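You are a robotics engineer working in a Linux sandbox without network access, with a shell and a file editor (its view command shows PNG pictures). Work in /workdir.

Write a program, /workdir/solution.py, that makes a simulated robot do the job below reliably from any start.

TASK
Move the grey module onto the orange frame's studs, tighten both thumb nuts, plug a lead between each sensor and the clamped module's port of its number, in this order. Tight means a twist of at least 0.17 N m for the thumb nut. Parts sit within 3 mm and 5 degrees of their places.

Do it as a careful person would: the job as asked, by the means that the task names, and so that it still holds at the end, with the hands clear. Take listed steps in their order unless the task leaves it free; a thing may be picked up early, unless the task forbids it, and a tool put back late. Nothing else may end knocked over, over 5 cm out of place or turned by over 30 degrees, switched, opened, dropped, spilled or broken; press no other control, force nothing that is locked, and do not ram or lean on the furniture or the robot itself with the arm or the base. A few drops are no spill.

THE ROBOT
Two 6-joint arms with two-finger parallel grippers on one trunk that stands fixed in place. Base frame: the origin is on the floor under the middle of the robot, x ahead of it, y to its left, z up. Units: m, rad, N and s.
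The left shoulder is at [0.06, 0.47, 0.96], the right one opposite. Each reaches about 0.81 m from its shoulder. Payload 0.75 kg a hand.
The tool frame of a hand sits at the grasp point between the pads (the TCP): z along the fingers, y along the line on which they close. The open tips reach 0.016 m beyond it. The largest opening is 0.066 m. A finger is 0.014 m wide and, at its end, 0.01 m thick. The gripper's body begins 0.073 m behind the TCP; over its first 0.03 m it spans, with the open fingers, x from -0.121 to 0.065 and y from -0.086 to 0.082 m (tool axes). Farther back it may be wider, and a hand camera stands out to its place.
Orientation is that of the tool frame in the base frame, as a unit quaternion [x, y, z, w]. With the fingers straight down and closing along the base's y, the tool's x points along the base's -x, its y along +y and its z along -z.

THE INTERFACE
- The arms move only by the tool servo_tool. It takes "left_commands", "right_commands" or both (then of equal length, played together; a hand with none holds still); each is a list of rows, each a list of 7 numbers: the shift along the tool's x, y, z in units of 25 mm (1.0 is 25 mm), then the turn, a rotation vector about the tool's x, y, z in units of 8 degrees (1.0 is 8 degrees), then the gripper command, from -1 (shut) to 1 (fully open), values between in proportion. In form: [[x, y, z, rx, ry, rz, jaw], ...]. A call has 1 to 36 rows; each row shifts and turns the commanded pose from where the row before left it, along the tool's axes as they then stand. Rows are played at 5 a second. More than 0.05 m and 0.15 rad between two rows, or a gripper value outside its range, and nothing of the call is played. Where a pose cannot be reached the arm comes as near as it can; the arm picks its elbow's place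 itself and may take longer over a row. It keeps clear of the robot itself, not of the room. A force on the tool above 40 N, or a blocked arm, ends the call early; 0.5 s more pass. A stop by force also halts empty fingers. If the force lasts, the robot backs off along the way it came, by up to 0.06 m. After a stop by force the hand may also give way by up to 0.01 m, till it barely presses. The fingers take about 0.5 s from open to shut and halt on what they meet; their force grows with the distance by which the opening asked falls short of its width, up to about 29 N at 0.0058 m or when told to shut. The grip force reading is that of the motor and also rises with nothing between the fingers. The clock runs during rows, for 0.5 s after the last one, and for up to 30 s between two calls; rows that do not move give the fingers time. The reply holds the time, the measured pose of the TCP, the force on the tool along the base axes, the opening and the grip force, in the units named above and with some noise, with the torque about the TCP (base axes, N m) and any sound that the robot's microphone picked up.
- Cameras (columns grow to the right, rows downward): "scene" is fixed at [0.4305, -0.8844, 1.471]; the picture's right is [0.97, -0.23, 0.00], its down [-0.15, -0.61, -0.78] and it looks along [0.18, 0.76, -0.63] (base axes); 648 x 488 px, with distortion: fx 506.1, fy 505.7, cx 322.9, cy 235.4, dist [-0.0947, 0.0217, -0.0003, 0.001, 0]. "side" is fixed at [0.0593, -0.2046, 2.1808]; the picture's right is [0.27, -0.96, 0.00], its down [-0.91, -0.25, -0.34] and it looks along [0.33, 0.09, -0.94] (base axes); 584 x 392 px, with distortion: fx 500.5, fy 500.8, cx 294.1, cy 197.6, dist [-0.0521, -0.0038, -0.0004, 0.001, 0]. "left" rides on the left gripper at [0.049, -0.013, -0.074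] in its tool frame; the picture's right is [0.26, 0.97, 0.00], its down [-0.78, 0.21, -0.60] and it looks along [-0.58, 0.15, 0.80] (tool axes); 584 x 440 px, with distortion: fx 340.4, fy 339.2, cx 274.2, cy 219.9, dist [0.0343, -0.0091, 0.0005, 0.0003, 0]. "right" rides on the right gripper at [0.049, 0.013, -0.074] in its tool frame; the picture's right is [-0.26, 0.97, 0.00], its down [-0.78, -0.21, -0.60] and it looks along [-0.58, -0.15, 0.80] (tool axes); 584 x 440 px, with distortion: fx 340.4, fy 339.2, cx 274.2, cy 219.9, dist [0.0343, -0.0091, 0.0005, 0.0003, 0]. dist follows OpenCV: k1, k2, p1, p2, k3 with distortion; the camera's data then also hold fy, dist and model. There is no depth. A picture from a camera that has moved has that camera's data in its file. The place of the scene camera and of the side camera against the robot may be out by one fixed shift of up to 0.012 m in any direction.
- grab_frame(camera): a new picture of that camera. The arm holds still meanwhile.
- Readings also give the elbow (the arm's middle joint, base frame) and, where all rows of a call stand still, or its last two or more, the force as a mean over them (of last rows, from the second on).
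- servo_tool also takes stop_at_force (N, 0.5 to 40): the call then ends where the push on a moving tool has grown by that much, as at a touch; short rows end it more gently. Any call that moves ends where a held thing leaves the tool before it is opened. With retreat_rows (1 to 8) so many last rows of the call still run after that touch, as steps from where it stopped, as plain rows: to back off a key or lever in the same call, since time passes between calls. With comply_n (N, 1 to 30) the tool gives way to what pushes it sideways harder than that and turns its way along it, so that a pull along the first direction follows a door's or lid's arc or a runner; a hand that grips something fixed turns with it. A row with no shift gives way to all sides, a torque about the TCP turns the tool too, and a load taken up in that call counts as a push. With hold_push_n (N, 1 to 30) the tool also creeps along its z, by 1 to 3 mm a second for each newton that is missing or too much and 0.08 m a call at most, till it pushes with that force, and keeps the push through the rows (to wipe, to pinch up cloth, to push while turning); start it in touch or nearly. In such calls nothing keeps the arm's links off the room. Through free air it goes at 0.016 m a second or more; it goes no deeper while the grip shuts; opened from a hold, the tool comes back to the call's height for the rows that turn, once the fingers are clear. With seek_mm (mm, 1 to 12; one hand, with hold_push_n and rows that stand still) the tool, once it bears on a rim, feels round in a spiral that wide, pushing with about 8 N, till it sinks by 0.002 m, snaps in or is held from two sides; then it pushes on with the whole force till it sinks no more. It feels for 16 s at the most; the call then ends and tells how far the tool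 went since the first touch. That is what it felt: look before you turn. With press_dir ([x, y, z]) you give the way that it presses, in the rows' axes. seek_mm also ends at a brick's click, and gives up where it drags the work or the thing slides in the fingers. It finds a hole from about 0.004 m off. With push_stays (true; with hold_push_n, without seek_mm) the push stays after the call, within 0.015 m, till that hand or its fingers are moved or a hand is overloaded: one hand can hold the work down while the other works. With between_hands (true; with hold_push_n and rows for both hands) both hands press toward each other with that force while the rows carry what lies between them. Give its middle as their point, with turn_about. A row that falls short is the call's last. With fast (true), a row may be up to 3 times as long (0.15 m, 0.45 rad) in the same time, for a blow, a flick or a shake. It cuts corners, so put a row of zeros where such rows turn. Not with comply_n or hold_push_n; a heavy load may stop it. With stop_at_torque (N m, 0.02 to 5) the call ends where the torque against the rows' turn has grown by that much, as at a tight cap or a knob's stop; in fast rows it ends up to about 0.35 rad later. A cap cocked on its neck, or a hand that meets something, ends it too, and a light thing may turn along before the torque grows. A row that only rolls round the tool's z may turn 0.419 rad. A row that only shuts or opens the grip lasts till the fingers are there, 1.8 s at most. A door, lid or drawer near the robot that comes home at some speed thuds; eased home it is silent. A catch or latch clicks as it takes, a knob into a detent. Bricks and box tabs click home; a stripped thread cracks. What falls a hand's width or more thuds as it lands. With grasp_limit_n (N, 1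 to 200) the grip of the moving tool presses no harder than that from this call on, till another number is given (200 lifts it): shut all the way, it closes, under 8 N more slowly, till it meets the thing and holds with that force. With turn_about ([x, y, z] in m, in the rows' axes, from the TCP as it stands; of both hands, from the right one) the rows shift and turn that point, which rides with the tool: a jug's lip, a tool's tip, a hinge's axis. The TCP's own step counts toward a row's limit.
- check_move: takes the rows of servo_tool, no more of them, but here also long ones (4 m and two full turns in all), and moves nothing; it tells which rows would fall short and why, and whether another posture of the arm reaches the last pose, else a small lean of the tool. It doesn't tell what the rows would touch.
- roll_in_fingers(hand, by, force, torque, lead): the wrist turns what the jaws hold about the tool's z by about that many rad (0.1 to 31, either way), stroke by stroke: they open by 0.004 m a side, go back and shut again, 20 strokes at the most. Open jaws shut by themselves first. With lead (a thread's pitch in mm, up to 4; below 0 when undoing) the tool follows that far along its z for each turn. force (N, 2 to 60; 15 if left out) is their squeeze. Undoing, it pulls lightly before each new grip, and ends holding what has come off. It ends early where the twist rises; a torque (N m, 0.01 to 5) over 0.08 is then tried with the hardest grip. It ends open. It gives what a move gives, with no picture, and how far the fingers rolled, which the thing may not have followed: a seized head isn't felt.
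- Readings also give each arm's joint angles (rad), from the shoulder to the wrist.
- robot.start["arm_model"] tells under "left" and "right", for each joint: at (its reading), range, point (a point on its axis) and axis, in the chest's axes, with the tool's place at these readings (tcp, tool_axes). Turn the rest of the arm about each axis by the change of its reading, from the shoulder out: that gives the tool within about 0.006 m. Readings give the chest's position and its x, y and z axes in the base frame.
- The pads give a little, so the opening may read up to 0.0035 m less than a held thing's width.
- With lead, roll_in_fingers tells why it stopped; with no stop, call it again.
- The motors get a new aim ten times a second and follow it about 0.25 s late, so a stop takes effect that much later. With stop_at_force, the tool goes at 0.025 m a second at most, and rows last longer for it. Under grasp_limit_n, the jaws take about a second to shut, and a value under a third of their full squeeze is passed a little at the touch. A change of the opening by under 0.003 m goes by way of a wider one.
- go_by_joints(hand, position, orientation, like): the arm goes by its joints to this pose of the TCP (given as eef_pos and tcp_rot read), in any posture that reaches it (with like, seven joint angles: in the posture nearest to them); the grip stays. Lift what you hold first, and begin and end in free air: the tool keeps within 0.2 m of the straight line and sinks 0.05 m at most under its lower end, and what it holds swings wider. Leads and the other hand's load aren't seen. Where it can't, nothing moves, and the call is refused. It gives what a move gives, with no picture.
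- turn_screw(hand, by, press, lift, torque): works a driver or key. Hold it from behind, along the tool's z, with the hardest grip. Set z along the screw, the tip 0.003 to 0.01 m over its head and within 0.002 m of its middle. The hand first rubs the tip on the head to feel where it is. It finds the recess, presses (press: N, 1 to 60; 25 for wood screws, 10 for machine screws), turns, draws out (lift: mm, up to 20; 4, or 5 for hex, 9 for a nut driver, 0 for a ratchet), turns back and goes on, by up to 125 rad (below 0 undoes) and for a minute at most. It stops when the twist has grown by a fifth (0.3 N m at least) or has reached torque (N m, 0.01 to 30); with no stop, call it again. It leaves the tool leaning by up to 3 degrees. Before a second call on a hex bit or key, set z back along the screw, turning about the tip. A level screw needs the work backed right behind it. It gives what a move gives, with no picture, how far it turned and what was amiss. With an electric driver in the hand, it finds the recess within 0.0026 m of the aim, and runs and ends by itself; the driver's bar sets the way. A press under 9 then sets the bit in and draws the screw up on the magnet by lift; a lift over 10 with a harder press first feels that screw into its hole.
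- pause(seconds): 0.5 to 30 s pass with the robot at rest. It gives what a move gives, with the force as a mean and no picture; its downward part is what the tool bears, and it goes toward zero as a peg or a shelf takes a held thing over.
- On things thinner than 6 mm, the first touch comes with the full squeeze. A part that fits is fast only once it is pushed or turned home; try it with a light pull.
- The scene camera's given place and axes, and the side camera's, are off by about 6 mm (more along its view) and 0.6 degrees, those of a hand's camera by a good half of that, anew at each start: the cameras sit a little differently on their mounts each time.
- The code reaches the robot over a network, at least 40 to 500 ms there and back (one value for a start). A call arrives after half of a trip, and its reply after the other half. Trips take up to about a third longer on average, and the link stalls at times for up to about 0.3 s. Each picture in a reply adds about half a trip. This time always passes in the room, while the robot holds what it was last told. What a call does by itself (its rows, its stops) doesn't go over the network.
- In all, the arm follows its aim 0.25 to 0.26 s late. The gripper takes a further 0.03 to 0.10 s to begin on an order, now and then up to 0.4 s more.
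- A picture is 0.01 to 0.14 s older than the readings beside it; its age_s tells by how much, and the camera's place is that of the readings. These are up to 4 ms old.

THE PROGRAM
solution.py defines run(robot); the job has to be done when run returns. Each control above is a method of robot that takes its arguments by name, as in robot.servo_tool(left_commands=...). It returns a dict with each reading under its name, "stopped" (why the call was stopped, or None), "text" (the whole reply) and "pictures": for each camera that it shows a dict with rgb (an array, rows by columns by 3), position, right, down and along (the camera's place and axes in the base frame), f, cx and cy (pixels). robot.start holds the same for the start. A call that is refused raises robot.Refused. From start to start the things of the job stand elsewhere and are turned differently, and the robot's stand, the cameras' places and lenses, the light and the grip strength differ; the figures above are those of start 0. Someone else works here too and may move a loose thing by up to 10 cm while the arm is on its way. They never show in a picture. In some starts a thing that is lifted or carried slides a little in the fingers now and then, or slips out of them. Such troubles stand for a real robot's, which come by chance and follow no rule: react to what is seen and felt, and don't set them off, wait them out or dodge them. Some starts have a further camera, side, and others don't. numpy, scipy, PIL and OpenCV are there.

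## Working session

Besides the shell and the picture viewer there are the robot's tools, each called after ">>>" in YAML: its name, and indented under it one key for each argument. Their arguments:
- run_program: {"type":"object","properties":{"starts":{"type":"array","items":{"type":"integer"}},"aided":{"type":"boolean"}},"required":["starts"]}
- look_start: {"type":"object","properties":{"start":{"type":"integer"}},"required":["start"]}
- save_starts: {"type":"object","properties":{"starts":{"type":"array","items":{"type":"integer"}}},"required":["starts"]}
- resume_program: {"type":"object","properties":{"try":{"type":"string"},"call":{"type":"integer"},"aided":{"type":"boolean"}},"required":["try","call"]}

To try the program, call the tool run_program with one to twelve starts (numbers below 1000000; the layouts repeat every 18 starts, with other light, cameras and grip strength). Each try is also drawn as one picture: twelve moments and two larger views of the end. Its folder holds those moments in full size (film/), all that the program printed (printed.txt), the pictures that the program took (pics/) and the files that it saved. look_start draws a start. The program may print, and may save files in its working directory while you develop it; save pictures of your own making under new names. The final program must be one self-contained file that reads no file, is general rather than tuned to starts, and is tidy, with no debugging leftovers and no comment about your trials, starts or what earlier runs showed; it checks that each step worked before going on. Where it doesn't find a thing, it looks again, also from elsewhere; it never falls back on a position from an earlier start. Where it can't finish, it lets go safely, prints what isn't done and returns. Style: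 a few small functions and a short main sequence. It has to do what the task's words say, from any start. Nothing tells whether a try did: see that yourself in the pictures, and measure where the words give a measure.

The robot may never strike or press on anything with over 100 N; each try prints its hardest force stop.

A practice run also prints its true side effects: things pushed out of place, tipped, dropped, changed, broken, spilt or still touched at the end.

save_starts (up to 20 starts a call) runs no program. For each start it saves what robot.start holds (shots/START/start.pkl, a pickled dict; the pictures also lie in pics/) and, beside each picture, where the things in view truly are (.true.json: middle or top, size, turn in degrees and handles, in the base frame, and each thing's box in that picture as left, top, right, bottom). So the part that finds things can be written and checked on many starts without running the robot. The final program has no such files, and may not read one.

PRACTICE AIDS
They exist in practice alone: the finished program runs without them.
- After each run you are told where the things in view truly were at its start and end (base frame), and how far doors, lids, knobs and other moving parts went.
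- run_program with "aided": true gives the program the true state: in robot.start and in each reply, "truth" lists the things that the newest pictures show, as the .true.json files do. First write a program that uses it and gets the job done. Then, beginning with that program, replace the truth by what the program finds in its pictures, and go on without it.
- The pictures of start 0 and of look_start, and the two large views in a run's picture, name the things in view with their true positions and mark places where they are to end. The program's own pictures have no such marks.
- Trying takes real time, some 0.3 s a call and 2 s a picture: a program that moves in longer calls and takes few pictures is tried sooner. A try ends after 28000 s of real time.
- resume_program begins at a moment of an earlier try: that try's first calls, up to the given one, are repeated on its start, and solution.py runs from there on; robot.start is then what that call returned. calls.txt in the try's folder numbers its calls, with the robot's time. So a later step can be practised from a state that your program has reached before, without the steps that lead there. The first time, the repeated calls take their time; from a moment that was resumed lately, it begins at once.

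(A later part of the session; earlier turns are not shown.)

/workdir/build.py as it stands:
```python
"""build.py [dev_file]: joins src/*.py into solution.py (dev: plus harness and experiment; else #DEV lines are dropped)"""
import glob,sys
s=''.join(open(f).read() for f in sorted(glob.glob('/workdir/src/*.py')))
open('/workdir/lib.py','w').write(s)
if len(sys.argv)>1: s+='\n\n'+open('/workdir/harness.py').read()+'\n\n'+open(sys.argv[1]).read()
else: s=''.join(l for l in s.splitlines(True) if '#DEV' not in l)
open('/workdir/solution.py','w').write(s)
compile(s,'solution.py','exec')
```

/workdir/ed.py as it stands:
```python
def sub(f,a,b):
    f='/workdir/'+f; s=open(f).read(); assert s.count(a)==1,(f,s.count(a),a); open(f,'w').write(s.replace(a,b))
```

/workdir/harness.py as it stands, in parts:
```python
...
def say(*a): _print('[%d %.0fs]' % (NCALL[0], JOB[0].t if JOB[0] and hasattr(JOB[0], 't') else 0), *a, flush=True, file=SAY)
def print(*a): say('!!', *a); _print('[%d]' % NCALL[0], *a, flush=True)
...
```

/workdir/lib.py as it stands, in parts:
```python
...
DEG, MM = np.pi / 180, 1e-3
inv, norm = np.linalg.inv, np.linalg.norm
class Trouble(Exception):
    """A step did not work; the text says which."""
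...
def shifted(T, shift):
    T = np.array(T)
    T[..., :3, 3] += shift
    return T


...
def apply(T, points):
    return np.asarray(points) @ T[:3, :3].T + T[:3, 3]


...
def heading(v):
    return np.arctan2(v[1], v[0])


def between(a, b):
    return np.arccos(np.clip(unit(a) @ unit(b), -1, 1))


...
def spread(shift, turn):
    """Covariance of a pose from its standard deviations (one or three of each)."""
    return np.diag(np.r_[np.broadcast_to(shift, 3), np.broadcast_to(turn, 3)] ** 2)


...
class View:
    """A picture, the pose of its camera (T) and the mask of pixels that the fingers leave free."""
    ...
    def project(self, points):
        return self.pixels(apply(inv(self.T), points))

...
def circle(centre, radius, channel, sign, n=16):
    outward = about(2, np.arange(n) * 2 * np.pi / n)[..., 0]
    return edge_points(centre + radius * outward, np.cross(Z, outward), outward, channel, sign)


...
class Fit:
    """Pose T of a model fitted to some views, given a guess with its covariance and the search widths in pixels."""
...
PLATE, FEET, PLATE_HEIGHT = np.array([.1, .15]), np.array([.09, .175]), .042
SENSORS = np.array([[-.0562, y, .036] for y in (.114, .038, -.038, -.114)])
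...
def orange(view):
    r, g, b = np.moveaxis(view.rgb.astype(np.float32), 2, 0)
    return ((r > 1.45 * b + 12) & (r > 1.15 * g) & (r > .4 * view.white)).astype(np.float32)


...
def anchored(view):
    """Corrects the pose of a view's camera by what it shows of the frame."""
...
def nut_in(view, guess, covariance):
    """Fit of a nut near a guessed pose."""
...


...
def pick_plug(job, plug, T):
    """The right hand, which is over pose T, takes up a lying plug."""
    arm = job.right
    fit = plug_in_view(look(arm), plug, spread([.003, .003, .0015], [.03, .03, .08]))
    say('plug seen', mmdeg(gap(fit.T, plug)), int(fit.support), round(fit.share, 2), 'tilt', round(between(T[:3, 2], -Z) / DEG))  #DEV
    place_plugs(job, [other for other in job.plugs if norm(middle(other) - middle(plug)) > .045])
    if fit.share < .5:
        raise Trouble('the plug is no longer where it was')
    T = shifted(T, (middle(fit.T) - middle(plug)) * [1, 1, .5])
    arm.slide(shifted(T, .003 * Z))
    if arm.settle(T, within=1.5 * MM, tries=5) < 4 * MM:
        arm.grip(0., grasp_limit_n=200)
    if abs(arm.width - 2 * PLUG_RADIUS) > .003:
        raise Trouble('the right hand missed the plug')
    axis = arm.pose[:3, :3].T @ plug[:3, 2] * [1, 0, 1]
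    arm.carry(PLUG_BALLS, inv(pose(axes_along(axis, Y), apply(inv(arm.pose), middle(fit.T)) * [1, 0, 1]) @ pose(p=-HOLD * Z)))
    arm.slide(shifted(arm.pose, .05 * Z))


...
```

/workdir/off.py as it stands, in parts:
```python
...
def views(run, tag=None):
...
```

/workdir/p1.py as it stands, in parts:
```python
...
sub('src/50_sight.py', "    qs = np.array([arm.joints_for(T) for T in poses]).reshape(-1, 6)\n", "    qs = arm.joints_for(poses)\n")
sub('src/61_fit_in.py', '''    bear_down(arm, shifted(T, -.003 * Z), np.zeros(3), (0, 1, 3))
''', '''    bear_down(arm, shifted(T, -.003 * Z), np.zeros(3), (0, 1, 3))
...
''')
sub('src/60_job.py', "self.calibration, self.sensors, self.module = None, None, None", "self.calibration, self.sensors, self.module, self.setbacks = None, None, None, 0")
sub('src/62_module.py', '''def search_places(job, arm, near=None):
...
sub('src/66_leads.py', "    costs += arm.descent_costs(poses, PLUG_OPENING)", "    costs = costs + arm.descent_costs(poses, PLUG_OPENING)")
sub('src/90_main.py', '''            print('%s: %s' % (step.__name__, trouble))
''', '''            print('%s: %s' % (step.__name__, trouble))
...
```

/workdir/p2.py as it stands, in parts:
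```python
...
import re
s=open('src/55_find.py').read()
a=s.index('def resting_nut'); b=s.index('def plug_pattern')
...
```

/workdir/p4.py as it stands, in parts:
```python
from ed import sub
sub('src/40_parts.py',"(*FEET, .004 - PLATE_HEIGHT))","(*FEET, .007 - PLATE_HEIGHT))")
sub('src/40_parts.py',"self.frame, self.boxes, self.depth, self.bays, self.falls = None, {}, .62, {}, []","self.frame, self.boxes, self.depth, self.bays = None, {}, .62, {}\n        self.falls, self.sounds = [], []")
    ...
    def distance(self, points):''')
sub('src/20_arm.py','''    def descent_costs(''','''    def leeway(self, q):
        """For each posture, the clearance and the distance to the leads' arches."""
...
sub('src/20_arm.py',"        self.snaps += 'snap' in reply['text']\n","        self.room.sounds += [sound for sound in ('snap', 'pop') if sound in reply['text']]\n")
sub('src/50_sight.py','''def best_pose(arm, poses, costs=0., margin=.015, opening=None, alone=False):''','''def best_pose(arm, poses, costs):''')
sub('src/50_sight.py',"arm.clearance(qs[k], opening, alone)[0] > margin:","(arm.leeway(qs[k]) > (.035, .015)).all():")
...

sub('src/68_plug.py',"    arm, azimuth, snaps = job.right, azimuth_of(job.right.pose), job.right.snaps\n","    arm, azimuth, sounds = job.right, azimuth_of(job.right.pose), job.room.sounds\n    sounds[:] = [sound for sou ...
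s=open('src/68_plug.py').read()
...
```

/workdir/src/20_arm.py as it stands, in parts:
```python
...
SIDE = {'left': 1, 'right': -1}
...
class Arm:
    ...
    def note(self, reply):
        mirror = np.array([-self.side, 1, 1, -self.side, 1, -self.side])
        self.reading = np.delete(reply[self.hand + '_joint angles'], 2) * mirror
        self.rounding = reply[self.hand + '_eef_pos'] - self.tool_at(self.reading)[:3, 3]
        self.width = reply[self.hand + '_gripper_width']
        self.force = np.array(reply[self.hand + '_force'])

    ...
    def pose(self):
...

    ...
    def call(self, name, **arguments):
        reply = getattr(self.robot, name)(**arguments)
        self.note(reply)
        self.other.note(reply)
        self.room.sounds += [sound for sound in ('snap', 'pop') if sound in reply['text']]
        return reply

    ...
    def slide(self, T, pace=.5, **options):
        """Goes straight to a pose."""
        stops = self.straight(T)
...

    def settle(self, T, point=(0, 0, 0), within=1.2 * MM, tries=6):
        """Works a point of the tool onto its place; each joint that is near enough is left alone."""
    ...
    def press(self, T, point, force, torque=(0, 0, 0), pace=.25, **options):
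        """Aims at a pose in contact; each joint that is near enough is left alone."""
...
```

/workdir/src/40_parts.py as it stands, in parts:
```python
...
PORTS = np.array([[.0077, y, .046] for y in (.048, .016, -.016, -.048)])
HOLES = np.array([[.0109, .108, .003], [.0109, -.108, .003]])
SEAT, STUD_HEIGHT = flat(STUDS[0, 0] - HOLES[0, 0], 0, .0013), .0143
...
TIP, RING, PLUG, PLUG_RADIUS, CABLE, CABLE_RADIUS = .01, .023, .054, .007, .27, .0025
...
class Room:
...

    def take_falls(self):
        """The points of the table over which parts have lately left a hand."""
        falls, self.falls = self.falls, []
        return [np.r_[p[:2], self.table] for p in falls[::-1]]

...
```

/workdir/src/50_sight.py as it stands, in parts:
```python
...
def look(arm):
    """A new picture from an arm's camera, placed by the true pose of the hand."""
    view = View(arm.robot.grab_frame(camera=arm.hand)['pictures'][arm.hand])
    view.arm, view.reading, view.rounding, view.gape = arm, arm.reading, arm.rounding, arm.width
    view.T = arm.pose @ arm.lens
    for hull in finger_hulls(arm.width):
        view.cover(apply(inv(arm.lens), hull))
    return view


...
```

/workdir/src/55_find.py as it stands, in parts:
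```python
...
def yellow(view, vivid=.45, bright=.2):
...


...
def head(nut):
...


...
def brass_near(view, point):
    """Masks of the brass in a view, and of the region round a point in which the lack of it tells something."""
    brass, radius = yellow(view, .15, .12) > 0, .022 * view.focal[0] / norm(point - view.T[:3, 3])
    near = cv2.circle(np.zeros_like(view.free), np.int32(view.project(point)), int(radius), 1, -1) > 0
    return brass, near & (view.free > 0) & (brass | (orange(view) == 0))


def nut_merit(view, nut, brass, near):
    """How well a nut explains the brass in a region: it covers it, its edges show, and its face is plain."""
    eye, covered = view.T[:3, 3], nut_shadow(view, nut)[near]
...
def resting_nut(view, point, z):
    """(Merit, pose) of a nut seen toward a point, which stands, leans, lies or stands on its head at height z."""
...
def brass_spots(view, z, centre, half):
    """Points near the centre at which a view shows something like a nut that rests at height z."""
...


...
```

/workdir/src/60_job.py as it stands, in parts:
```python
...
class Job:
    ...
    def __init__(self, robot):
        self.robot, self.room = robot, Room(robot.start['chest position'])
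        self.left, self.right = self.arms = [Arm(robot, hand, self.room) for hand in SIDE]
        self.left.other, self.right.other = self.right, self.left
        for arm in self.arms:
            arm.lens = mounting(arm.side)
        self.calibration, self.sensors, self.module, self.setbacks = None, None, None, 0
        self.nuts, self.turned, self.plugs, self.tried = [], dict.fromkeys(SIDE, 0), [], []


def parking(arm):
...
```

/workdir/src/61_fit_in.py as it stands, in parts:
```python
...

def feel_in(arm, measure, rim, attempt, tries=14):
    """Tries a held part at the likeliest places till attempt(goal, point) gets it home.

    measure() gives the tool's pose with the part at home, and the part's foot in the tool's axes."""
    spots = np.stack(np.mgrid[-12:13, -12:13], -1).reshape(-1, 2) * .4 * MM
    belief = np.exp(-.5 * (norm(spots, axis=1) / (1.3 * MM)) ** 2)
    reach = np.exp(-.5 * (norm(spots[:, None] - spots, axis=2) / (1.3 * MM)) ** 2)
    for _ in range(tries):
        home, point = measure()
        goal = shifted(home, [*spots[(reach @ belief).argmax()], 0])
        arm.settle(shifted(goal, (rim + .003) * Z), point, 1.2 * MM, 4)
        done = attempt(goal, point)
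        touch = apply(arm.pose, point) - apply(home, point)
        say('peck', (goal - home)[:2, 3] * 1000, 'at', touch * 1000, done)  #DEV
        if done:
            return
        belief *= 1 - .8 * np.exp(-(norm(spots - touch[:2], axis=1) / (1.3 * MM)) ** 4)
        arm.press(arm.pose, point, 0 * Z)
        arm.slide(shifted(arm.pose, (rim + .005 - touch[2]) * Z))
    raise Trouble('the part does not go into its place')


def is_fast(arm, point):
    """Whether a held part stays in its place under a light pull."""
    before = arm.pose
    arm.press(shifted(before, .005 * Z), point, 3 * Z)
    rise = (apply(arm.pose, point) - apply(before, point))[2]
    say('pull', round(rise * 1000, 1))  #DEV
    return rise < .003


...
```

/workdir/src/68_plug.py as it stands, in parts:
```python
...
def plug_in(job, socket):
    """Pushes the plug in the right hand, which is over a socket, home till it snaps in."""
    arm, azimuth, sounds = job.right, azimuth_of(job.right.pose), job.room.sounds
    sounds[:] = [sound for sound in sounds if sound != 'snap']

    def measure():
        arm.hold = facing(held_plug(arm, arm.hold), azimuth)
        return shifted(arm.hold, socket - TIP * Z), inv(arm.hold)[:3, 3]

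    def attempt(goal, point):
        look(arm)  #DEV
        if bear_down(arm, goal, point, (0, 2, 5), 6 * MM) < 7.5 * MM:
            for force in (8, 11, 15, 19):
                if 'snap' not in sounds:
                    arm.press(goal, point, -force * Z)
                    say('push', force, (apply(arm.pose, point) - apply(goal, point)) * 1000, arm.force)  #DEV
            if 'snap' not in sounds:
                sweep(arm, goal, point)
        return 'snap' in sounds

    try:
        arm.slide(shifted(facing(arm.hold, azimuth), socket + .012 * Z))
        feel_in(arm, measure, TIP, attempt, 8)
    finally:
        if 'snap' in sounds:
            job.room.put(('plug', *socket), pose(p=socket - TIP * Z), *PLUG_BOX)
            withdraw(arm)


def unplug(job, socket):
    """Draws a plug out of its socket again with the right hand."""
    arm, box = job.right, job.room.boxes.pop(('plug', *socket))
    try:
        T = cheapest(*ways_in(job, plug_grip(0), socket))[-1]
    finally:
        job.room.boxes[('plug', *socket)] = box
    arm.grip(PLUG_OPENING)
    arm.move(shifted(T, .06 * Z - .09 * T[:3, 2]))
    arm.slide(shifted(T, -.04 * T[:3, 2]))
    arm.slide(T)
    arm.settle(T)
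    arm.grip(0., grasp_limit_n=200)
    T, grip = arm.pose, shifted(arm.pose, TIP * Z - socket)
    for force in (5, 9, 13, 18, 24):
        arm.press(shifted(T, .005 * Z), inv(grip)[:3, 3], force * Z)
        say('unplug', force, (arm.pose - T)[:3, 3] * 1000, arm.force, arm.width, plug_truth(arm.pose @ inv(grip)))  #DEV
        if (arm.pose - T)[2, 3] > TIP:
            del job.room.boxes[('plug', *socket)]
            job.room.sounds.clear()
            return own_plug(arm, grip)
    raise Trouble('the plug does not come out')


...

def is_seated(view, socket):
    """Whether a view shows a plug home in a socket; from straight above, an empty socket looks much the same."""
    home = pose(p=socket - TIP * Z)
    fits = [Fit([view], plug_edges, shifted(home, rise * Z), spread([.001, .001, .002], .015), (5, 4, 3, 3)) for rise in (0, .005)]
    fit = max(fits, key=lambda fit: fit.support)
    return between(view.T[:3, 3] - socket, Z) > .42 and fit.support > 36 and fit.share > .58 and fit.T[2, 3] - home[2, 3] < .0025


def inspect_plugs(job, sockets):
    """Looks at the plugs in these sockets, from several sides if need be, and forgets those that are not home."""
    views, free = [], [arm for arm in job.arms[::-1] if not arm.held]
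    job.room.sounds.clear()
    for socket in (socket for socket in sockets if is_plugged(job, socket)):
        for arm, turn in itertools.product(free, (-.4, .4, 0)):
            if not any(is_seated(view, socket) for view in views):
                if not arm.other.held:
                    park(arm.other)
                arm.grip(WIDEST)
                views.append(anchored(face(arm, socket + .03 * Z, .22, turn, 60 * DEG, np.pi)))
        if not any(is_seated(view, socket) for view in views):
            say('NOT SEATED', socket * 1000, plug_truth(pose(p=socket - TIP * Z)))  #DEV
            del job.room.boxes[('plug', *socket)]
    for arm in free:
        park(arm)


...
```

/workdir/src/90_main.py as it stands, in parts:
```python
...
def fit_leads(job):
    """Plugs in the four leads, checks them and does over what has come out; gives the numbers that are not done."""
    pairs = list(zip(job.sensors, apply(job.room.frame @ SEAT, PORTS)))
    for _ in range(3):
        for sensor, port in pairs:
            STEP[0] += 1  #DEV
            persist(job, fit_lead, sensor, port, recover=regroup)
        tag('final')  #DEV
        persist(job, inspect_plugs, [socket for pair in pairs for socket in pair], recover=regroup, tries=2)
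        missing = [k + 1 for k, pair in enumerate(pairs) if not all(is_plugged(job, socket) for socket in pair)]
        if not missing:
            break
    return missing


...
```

View /workdir/v/a.png

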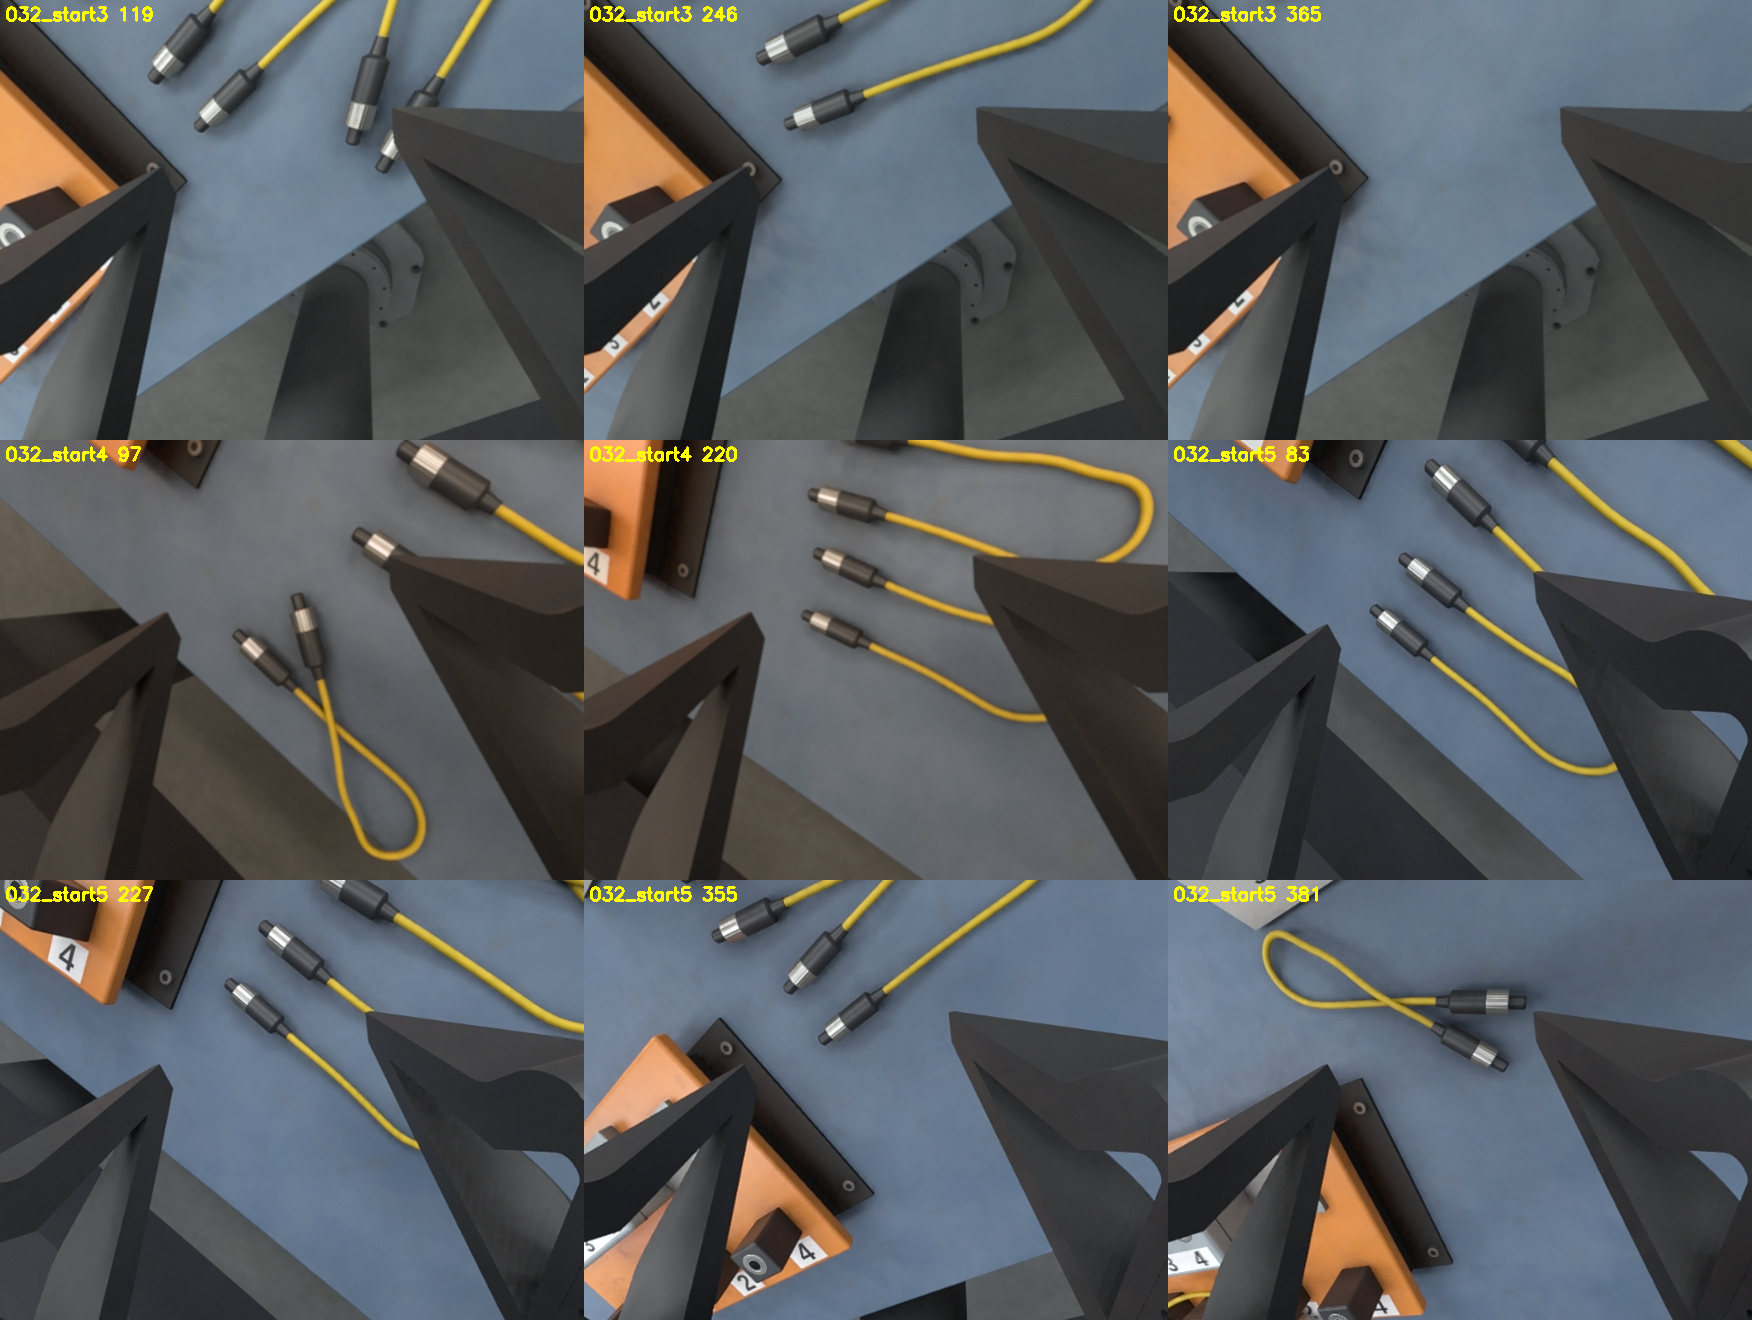

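```bash
cd /workdir; cp -r src bak/src_034pre; cat ed.py; cat > x1.py <<'E'
from ed import sub
# sounds, time
sub('src/20_arm.py', """        self.room.sounds += [sound for sound in ('snap', 'pop') if sound in reply['text']]
        return reply""", """        self.room.hear(reply)
        return reply""")
sub('src/20_arm.py', """        self.width = reply[self.hand + '_gripper_width']
""", """        self.width, self.time = reply[self.hand + '_gripper_width'], reply['time']
""")
sub('src/40_parts.py', """    def take_falls(self):""", """    def hear(self, reply):
        \"\"\"Notes when a plug is heard to snap in or to pop out.\"\"\"
        self.sounds += [sound for sound in ('snap', 'pop') if sound in reply['text'].partition('heard')[2]]

    def take_falls(self):""")
sub('src/50_sight.py', """    view = View(arm.robot.grab_frame(camera=arm.hand)['pictures'][arm.hand])
""", """    reply = arm.robot.grab_frame(camera=arm.hand)
    arm.room.hear(reply)
    view = View(reply['pictures'][arm.hand])
""")
# socket search
s = open('src/61_fit_in.py').read()
a, b = s.index('def feel_in'), s.index('def is_fast')
s = s[:a] + '''def likeliest(touches):
    """Where to try a part next, from where it has come to rest so far: clear of the rim, and near where it sank."""
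    spots = np.stack(np.mgrid[-13:14, -13:14], -1).reshape(-1, 2) * .4 * MM
    belief = (1 + (norm(spots, axis=1) / (3.2 * MM)) ** 2) ** -3.
    rim = np.median([z for x, y, z in touches if np.hypot(x, y) < 3.5 * MM] or [0])
    for touch in touches:
        near = np.exp(-(norm(spots - touch[:2], axis=1) / (1.4 * MM)) ** 4)
        belief *= 1 + near * (4 if touch[2] < rim - 2.5 * MM else -.88)
    reach = np.exp(-.5 * (norm(spots[:, None] - spots, axis=2) / (1.1 * MM)) ** 2)
    return np.r_[spots[(reach @ belief).argmax()], 0]


def feel_in(arm, measure, rim, attempt):
    """Tries a held part here and there till attempt(goal, point) gets it home; gives how far off its place was.

    measure() gives the tool's pose with the part at home, and the part's foot in the tool's axes."""
    touches = []
    for _ in range(14):
        home, point = measure()
        goal = shifted(home, likeliest(touches))
        arm.settle(shifted(goal, (rim + .003) * Z), point, 1.2 * MM, 4)
        done = attempt(goal, point)
        touches.append(apply(arm.pose, point) - apply(home, point))
        say('peck', (goal - home)[:2, 3] * 1000, 'at', touches[-1] * 1000, done)  #DEV
        if done:
            return touches[-1]
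        arm.press(arm.pose, point, 0 * Z)
        arm.slide(shifted(arm.pose, (rim + .005 - touches[-1][2]) * Z))
    raise Trouble('the part does not go into its place')


''' + s[b:]
open('src/61_fit_in.py', 'w').write(s)
sub('src/68_plug.py', "return shifted(arm.hold, socket - TIP * Z), inv(arm.hold)[:3, 3]", "return shifted(arm.hold, socket + job.bias - TIP * Z), inv(arm.hold)[:3, 3]")
sub('src/68_plug.py', "6 * MM) < 7.5 * MM:", "6 * MM) < 8 * MM:")
sub('src/68_plug.py', "socket + .012 * Z))\n        feel_in(arm, measure, TIP, attempt, 8)", "socket + .012 * Z))\n        job.bias += .5 * np.clip(feel_in(arm, measure, TIP, attempt), -3 * MM, 3 * MM)")
sub('src/60_job.py', "self.nuts, self.turned, self.plugs, self.tried = [], dict.fromkeys(SIDE, 0), [], []\n", "self.nuts, self.turned, self.plugs, self.tried = [], dict.fromkeys(SIDE, 0), [], []\n        self.bias = np.zeros(3)  # how far from their measured places the sockets have been felt\n")
sub('src/40_parts.py', "HOLES = np.array(", "SOCKETS = PORTS - [0, 0, .0013]  # where the collar of a plug comes to rest\nHOLES = np.array(")
sub('src/90_main.py', "apply(job.room.frame @ SEAT, PORTS)", "apply(job.room.frame @ SEAT, SOCKETS)")
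# inspection
s = open('src/68_plug.py').read()
a, b = s.index('def is_seated'), s.index('def inspect_plugs')
s = s[:a] + '''def is_seated(view, socket):
    """Whether a view shows a plug standing in a socket; from straight above, an empty socket looks much the same."""
    home = pose(p=socket - TIP * Z)
    fits = [Fit([view], plug_edges, shifted(home, rise * Z), spread([.001, .001, .002], .02), (5, 4, 3, 3)) for rise in (0, .005)]
    return between(view.T[:3, 3] - socket, Z) > .42 and any(fit.support > 34 and fit.share > .55 for fit in fits)


''' + s[b:]
open('src/68_plug.py', 'w').write(s)
sub('src/68_plug.py', """    T, grip = arm.pose, shifted(arm.pose, TIP * Z - socket)
    for force in (5, 9, 13, 18, 24):""", """    if abs(arm.width - 2 * PLUG_RADIUS) > .003:
        raise Trouble('the right hand missed the plug')
    T, grip = arm.pose, shifted(arm.pose, TIP * Z - socket)
    for force in (5, 9, 13, 18, 23, 26, 29):""")
E
python3 x1.py; grep -n 'feel_in' src/*.py; grep -n "sounds" src/*.py; cat t37.py | head -30; cat t34.py
```

```text
def sub(f,a,b):
    f='/workdir/'+f; s=open(f).read(); assert s.count(a)==1,(f,s.count(a),a); open(f,'w').write(s.replace(a,b))
src/61_fit_in.py:35:def feel_in(arm, measure, rim, attempt):
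src/62_module.py:145:            feel_in(arm, measure, rim, lambda goal, point: bear_down(arm, goal, point, (0, 2, 5, 8)) < 2.5 * MM)
src/64_nuts.py:238:    feel_in(arm, measure, .007, attempt)
src/68_plug.py:56:        job.bias += .5 * np.clip(feel_in(arm, measure, TIP, attempt), -3 * MM, 3 * MM)
src/40_parts.py:93:        self.falls, self.sounds = [], []
src/40_parts.py:119:        self.sounds += [sound for sound in ('snap', 'pop') if sound in reply['text'].partition('heard')[2]]
src/68_plug.py:36:    arm, azimuth, sounds = job.right, azimuth_of(job.right.pose), job.room.sounds
src/68_plug.py:37:    sounds[:] = [sound for sound in sounds if sound != 'snap']
src/68_plug.py:47:                if 'snap' not in sounds:
src/68_plug.py:50:            if 'snap' not in sounds:
src/68_plug.py:52:        return 'snap' in sounds
src/68_plug.py:58:        if 'snap' in sounds:
src/68_plug.py:84:            job.room.sounds.clear()
src/68_plug.py:164:    job.room.sounds.clear()
src/68_plug.py:183:        if 'pop' in job.room.sounds:
from off import *
import off, types
off.say=lambda *a:None
def seen(v,socket):
    home=pose(p=socket-TIP*Z)
    f=Fit([v],plug_edges,home,spread([.001,.001,.002],.015),(5,4,3,3))
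    return f
for s in (1,3,9,11,16,4,5,7):
    V=views('032_start%d'%s,'final')
    if not V: continue
    fr=V[0].e['frame']; S=np.vstack([apply(fr,SENSORS),apply(fr@SEAT,PORTS)])
    print('start',s)
    for v in V:
        v.arm=types.SimpleNamespace(room=types.SimpleNamespace(frame=fr)); anchored(v)
        row=[]
        for p in S:
            f=seen(v,p); y,ok=v.sample(yellow(v),(p+np.arange(.046,.052,.001)[:,None]*Z)[None])
            row.append('%.2f/%2d %+2d %s%2d'%(f.share,f.support,(f.T[2,3]-p[2]+TIP)*1000,'y' if y.mean()>.6 else '-' if ok.all() else ' ',between(v.T[:3,3]-p,Z)/DEG))
        print('  ',' | '.join(row))
from off import *
import glob,time,sys
runs=sys.argv[1:] or ['026_start11','032_start13','032_start0','026_start2','026_start3','032_start8']
ims=[]
for r in runs:
    seen=set()
    for v in views(r):
        if not v.e['tag'].startswith(('nut','table','drop')) or v.e['frame'] is None: continue
        fr=v.e['frame']; table=fr[2,3]-PLATE_HEIGHT
        T=[t for t in v.e['truth'] or [] if 'nut' in t['name']]
        for t in T:
            c=np.array(t['centre']); u=v.project(c); d=norm(c-v.T[:3,3])
            if not((u>25).all() and (u<[559,415]).all() and v.free[int(u[1])-12:int(u[1])+12,int(u[0])-12:int(u[0])+12].all()) or d<.135 or d>.4: continue
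            if c[2]>.8 or (c[2]>.76 and t['tilt']<5 and c[2]>.794): continue
            key=(tuple(c),round(d,2))
            if key in seen: continue
            seen.add(key)
            z=table if c[2]<.76 else fr[2,3]+.002
            t0=time.process_time()
            F=[resting_nut(v,p,z) for p in brass_spots(v,z,c,.02)]
            f=max(F,key=lambda f:f[0]) if F else None
            import off
            best=[max(g,key=lambda f:f[0]) for g in (off.FOUND[:1],off.FOUND[1:2],off.FOUND[2:20],off.FOUND[20:])]
            ok=f and abs(between(f[1][:3,2],Z)/DEG-t['tilt'])<10
            print('  ' if ok else 'XX',r,v.e['n'],'d %.2f'%d,'tilt',t['tilt'],'|',f and ((apply(f[1],.01*Z)-c)*1000).round(),' '.join('%.2f'%b[0] for b in best),'%.2fs'%(time.process_time()-t0))
            if t['tilt']>10 or not ok:
                im=draw(v,[(nut_edges,f[1])] if f else [],s=3,gamma=.8); ims.append(crop(v,im,c,45,3))
sheet(ims[:35],7,'v/a.png',1)
```

```bash
cd /workdir; cat > t42.py <<'E'
from off import *
import off, types
off.say=lambda *a:None
import sys
for run in sys.argv[1:]:
    V=views(run,'final')
    if not V: continue
    V=[v for v in V if v.e['n']<V[0].e['n']+60]
    fr=V[0].e['frame']; S=np.vstack([apply(fr,SENSORS),apply(fr@SEAT,SOCKETS)])
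    for v in V:
        v.arm=types.SimpleNamespace(room=types.SimpleNamespace(frame=fr)); anchored(v)
    row=[]
    for p in S:
        home=pose(p=p-TIP*Z); best=(0,0); n=0
        there=any(t['name']=='lead plug' and norm(t['centre']-p-.017*Z)<.014 for v in V for t in v.e['truth'] or [])
        for v in V:
            if between(v.T[:3,3]-p,Z)>.42:
                F=[Fit([v], plug_edges, shifted(home, rise * Z), spread([.001, .001, .002], .02), (5, 4, 3, 3)) for rise in (0, .005)]
                best=max([best]+[(f.share,f.support) for f in F if f.support>25]); n+=is_seated(v,p)
        row.append('%s %.2f/%d n%d'%('P' if there else 'EMPTY',*best,n))
    print(run,len(V),' | '.join(row),flush=True)
E
python3 t42.py 033_start{0,2,7,8,10,13} > v/o1.txt & python3 t42.py 033_start{14,6,12,17} 032_start{5,7} > v/o2.txt; wait; cat v/o1.txt v/o2.txt
```

```text
033_start0 7 P 0.80/60 n6 | P 0.77/61 n5 | P 0.74/56 n3 | P 0.75/53 n2 | P 0.76/47 n4 | P 0.78/38 n5 | P 0.81/48 n5 | P 0.78/52 n2
033_start2 6 P 0.83/64 n4 | P 0.80/50 n3 | P 0.72/48 n3 | P 0.73/52 n2 | P 0.77/51 n3 | P 0.71/47 n3 | P 0.70/49 n2 | P 0.70/50 n2
033_start7 7 P 0.77/45 n3 | P 0.76/32 n4 | P 0.69/46 n5 | P 0.74/54 n4 | P 0.77/51 n2 | P 0.75/48 n3 | P 0.77/50 n1 | P 0.74/53 n2
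033_start8 5 P 0.78/40 n3 | P 0.69/46 n1 | P 0.77/56 n3 | P 0.85/60 n2 | P 0.78/50 n3 | P 0.76/55 n2 | P 0.84/43 n3 | P 0.83/34 n2
033_start10 3 P 0.81/61 n3 | P 0.73/54 n2 | P 0.71/51 n2 | P 0.74/50 n1 | P 0.68/40 n1 | P 0.70/43 n2 | P 0.72/38 n3 | P 0.68/45 n1
033_start13 4 P 0.78/51 n3 | P 0.72/48 n2 | P 0.68/42 n2 | P 0.78/56 n1 | P 0.91/48 n3 | P 0.89/43 n3 | P 0.82/38 n4 | P 0.75/40 n1
033_start14 9 P 0.77/58 n2 | P 0.75/56 n5 | P 0.77/28 n4 | EMPTY 0.44/32 n0 | P 0.76/57 n2 | P 0.74/40 n2 | P 0.73/28 n2 | P 0.71/52 n2
033_start6 11 P 0.80/61 n7 | P 0.83/60 n7 | P 0.76/55 n5 | P 0.82/62 n3 | P 0.82/53 n3 | P 0.75/32 n3 | P 0.82/57 n2 | P 0.81/56 n2
033_start12 5 P 0.80/62 n4 | P 0.69/51 n2 | P 0.70/45 n1 | EMPTY 0.00/0 n0 | P 0.85/62 n1 | P 0.79/58 n2 | P 0.91/39 n3 | EMPTY 0.00/0 n0
033_start17 7 P 0.76/56 n6 | P 0.79/57 n4 | P 0.81/30 n2 | P 0.81/62 n2 | P 0.76/42 n2 | P 0.76/39 n2 | P 0.76/56 n2 | P 0.81/58 n1
032_start5 4 P 0.88/67 n2 | P 0.79/57 n1 | P 0.74/53 n1 | EMPTY 0.00/0 n0 | P 0.84/56 n3 | P 0.80/51 n4 | P 0.79/55 n4 | EMPTY 0.38/27 n0
032_start7 4 P 0.82/61 n2 | EMPTY 0.40/29 n0 | P 0.78/56 n1 | EMPTY 0.00/0 n0 | P 0.79/56 n3 | P 0.80/57 n4 | EMPTY 0.45/29 n0 | EMPTY 0.46/34 n0
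```

```bash
cd /workdir; python3 - <<'E'
from off import *
for v in views('033_start15'):
    if v.e['n'] in (189,207,226):
        u=v.project(np.array([.570,.356,.752])).astype(int)
        c=v.rgb[u[1]-40:u[1]+40,u[0]-40:u[0]+40].reshape(-1,3).astype(np.float32)
        h=cv2.cvtColor(c[None],cv2.COLOR_RGB2HSV)[0]
        m=(h[:,0]>70)&(h[:,0]<190)
        print(v.e['n'],m.sum(),np.median(h[m],0),np.median(c[m],0),'white',v.white,'table',np.median(c[h[:,0]>190],0), np.percentile(h[h[:,0]>190,0],[2,50]))
E
python3 t34.py 033_start15 033_start2 033_start6 033_start7 033_start8 033_start0 2>&1 | grep -E 'XX|tilt (9|5|18)' | cut -c1-120
```

```text
189 197 [170.     0.05  62.  ] [60. 62. 62.] white 126.666664 table [ 89. 106. 124.] [200.  210.7]
207 200 [90.    0.14 47.  ] [42.5 47.  38. ] white 121.333336 table [ 86. 105. 124.] [204.71 210.7 ]
226 234 [81.82  0.2  47.  ] [43. 47. 38.] white 132.0 table [ 90. 109. 129.] [205.26 210.7 ]
   033_start15 189 d 0.17 tilt 90 | [ 9. -6. -1.] 0.21 0.71 0.64 0.76 1.05s
   033_start15 205 d 0.29 tilt 90 | [ 6. -3. -1.] 0.41 0.69 0.69 0.77 0.89s
XX 033_start15 207 d 0.16 tilt 90 | [ 6. -3.  0.] 0.19 0.61 0.70 0.64 0.90s
   033_start15 224 d 0.30 tilt 90 | [ 7. -4. -1.] 0.41 0.69 0.52 0.82 1.01s
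   033_start2 101 d 0.30 tilt 90 | [ 3. -6. -1.] 0.38 0.75 0.71 0.83 0.91s
   033_start2 103 d 0.17 tilt 90 | [ 2. -6. -1.] 0.30 0.77 0.76 0.89 0.92s
XX 033_start6 121 d 0.23 tilt 0 | [-2. 22.  5.] 0.30 0.36 0.36 0.34 0.94s
   033_start6 136 d 0.30 tilt 90 | [ 3. -2.  1.] 0.34 0.62 0.53 0.92 0.84s
   033_start6 138 d 0.17 tilt 90 | [ 2. -3.  1.] 0.21 0.65 0.62 0.93 0.83s
   033_start6 158 d 0.30 tilt 180 | [ 3. -3. -1.] 0.19 0.87 0.67 0.75 0.92s
   033_start6 160 d 0.16 tilt 180 | [ 3. -4. -1.] 0.28 0.92 0.64 0.71 0.89s
   033_start6 180 d 0.30 tilt 90 | [ 3. -3.  1.] 0.17 0.74 0.71 0.86 0.87s
   033_start6 182 d 0.17 tilt 90 | [ 4. -3.  1.] 0.12 0.78 0.66 0.87 0.94s
XX 033_start6 221 d 0.22 tilt 0 | [ -6. -10.   4.] 0.17 0.21 0.30 0.36 1.99s
XX 033_start6 237 d 0.21 tilt 0 | [ -9. -11.   5.] 0.30 0.41 0.53 0.53 1.85s
```

```bash
cd /workdir; cat > x2.py <<'E'
from ed import sub
sub('src/55_find.py', '''    """Masks of the brass in a view, and of the region round a point in which the lack of it tells something."""
    brass, radius = yellow(view, .15, .12) > 0, .022 * view.focal[0] / norm(point - view.T[:3, 3])
    near = cv2.circle(np.zeros_like(view.free), np.int32(view.project(point)), int(radius), 1, -1) > 0
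    return brass, near & (view.free > 0) & (brass | (orange(view) == 0))''', '''    """Masks of the brass in a view, and of the region round a point in which the lack of it tells something.

    Brass that mirrors the table looks dark and greenish."""
    r, g, b = np.moveaxis(cv2.GaussianBlur(view.rgb.astype(np.float32), (0, 0), 1), 2, 0)
    brass, dark = (yellow(view, .15, .12) > 0) | (g > 1.03 * np.maximum(r, b)), (g < .6 * view.white) & (b < 1.08 * g)
    radius = .022 * view.focal[0] / norm(point - view.T[:3, 3])
    near = cv2.circle(np.zeros_like(view.free), np.int32(view.project(point)), int(radius), 1, -1) > 0
    return brass, near & (view.free > 0) & (brass | ((orange(view) == 0) & ~dark))''')
E
python3 x2.py; sed -i 's/or d<.135 or d>.4/or d<.12 or d>.4/; s/(u>25).all() and (u<\[559,415\]).all()/(u>25).all() and (u<[559,415]).all()/' t34.py; (python3 t34.py 033_start15 033_start2 033_start6 033_start7 033_start8 033_start0 2>&1 > v/o1.txt &  python3 t34.py  > v/o2.txt 2>&1; wait); cat v/o1.txt v/o2.txt | grep -E 'XX|tilt (9|5|18)' | cut -c1-120; cat v/o1.txt v/o2.txt | grep -E '^   .*tilt 0' | awk '{print $(NF-4)-($(NF-3)>$(NF-2)?($(NF-3)>$(NF-1)?$(NF-3):$(NF-1)):($(NF-2)>$(NF-1)?$(NF-2):$(NF-1)))}' | sort -n | tr '\n' ' '
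cat > t43.py <<'E'
from off import *
import off
off.say=lambda *a:None
V={v.e['n']:v for v in views('033_start15')}
table=V[189].e['frame'][2,3]-PLATE_HEIGHT; c=np.array([.570,.356,.752])
for a,b in ((187,195),(189,195),(207,214),(224,232),(226,232),(244,251),(263,268)):
    m,T=max((resting_nut(V[a],p,table) for p in brass_spots(V[a],table,c,.02)),key=lambda f:f[0])
    fit=nut_in(V[b],T,spread([.003, .003, .002], [.01, .01, .05]))
    print(a,b,round(m,2),round(between(T[:3,2],Z)/DEG),round(heading(T[:3,2])/DEG),int(fit.support),round(fit.share,2),(head(fit.T)-head(T))*1000)
E
python3 t43.py
```

```text
   033_start15 189 d 0.17 tilt 90 | [ 9. -6. -1.] 0.26 0.78 0.72 0.81 1.01s
   033_start15 205 d 0.29 tilt 90 | [ 6. -3. -1.] 0.49 0.79 0.78 0.89 1.00s
XX 033_start15 207 d 0.16 tilt 90 | [ 6. -3.  0.] 0.24 0.63 0.75 0.69 1.09s
   033_start15 214 d 0.13 tilt 90 | [ 7. -5. -1.] 0.12 0.73 0.45 0.96 1.06s
   033_start15 224 d 0.30 tilt 90 | [ 7. -4. -1.] 0.46 0.77 0.60 0.89 0.93s
   033_start2 101 d 0.30 tilt 90 | [ 3. -6. -1.] 0.44 0.79 0.77 0.91 1.01s
   033_start2 103 d 0.17 tilt 90 | [ 2. -6. -1.] 0.32 0.78 0.78 0.93 1.01s
   033_start2 108 d 0.13 tilt 90 | [ 1. -5. -1.] -0.11 0.59 0.49 0.64 1.01s
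XX 033_start6 121 d 0.23 tilt 0 | [  4. -23.  -1.] 0.43 0.53 0.50 0.50 1.06s
   033_start6 136 d 0.30 tilt 90 | [ 3. -2.  1.] 0.38 0.68 0.58 0.94 1.05s
   033_start6 138 d 0.17 tilt 90 | [ 2. -3.  1.] 0.23 0.69 0.64 0.94 1.10s
   033_start6 143 d 0.13 tilt 90 | [ 3. -2.  1.] 0.16 0.68 0.51 0.95 1.03s
   033_start6 158 d 0.30 tilt 180 | [ 3. -3. -1.] 0.19 0.95 0.71 0.79 1.00s
   033_start6 160 d 0.16 tilt 180 | [ 3. -4. -1.] 0.34 0.97 0.68 0.75 1.01s
   033_start6 180 d 0.30 tilt 90 | [ 3. -3.  1.] 0.22 0.79 0.77 0.91 0.98s
   033_start6 182 d 0.17 tilt 90 | [ 4. -3.  1.] 0.14 0.80 0.66 0.91 1.07s
   033_start6 189 d 0.13 tilt 90 | [ 2. -1.  1.] -0.06 0.60 0.45 0.73 0.93s
XX 033_start6 221 d 0.22 tilt 0 | [ -6. -10.   4.] 0.26 0.28 0.40 0.45 2.07s
XX 033_start6 237 d 0.21 tilt 0 | [ -9. -11.   5.] 0.38 0.49 0.62 0.62 1.99s
XX 033_start0 121 d 0.12 tilt 0 | [ 2. -5.  3.] 0.27 0.20 0.32 0.30 0.89s
XX 033_start0 365 d 0.12 tilt 0 | [ 0. -3.  2.] 0.32 0.36 0.42 0.44 0.62s
   026_start11 118 d 0.17 tilt 180 | [ 1.  4. -5.] 0.51 0.81 0.64 0.77 1.15s
XX 026_start11 121 d 0.36 tilt 180 | [-3. 14. -1.] 0.45 0.27 0.58 0.51 1.97s
   026_start11 139 d 0.14 tilt 180 | [ 0.  7. -5.] 0.51 0.89 0.73 0.80 1.10s
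XX 026_start11 165 d 0.17 tilt 180 | [24. 34. -2.] 0.78 0.52 0.67 0.63 1.98s
   026_start11 239 d 0.26 tilt 180 | [ 3.  9. -0.] 0.63 0.99 0.83 0.90 0.97s
   032_start13 297 d 0.30 tilt 55 | [-4. -2.  2.] 0.61 0.74 0.92 0.79 1.02s
   032_start13 299 d 0.16 tilt 55 | [-5.  1.  2.] 0.28 0.62 0.94 0.78 1.09s
   032_start13 305 d 0.12 tilt 55 | [-6.  1.  1.] 0.49 0.71 0.93 0.81 1.15s
   032_start13 314 d 0.29 tilt 90 | [-5.  0.  1.] 0.35 0.81 0.74 0.95 0.99s
   032_start13 316 d 0.16 tilt 90 | [-6.  1.  0.] 0.33 0.81 0.57 0.95 1.04s
   032_start13 322 d 0.13 tilt 90 | [-8.  1.  0.] 0.11 0.78 0.64 0.92 1.06s
   032_start13 328 d 0.30 tilt 90 | [-5.  2.  1.] 0.38 0.84 0.78 0.96 1.04s
   032_start13 346 d 0.29 tilt 90 | [-6.  1.  1.] 0.42 0.85 0.77 0.93 0.99s
   032_start13 348 d 0.16 tilt 90 | [-5.  1.  0.] 0.28 0.81 0.65 0.96 1.04s
   032_start13 354 d 0.13 tilt 90 | [-7.  1.  0.] 0.08 0.76 0.66 0.93 1.10s
   032_start13 360 d 0.30 tilt 90 | [-5.  1.  1.] 0.42 0.84 0.77 0.95 1.02s
XX 032_start0 359 d 0.12 tilt 0 | [ 1. -5.  2.] 0.25 0.35 0.38 0.42 1.01s
-0.15 -0.13 -0.13 0.05 0.07 0.07 0.1 0.1 0.11 0.11 0.11 0.11 0.12 0.12 0.12 0.12 0.12 0.12 0.13 0.14 0.14 0.14 0.14 0.15 0.15 0.15 0.15 0.15 0.15 0.16 0.16 0.16 0.17 0.17 0.17 0.17 0.17 0.18 0.18 0.18 0.18 0.18 0.18 0.18 0.18 0.18 0.18 0.19 0.19 0.19 0.19 0.19 0.19 0.19 0.19 0.19 0.19 0.19 0.2 0.2 0.2 0.2 0.2 0.2 0.2 0.2 0.2 0.2 0.2 0.2 0.2 0.2 0.2 0.2 0.21 0.21 0.21 0.21 0.21 0.21 0.21 0.21 0.22 0.22 0.22 0.22 0.22 0.22 0.22 0.22 0.23 0.23 0.23 0.23 0.24 0.24 0.24 0.24 0.24 0.24 0.24 0.25 0.25 0.25 0.25 0.26 0.26 0.27 187 195 0.94 90 149 58 0.75 [ 1.35 -0.7  -0.75]
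189 195 0.77 180 -48 29 0.31 [ 1.4  -0.83 -0.34]
207 214 0.92 90 146 75 0.89 [ 0.13 -0.1  -0.75]
224 232 0.89 90 144 70 0.75 [ 0.13 -0.05 -0.64]
226 232 0.92 90 145 70 0.75 [ 0.21  0.16 -0.  ]
244 251 0.76 90 -103 32 0.45 [2.52 2.02 3.13]
263 268 0.91 90 145 75 0.8 [-0.7   1.44 -0.37]
```

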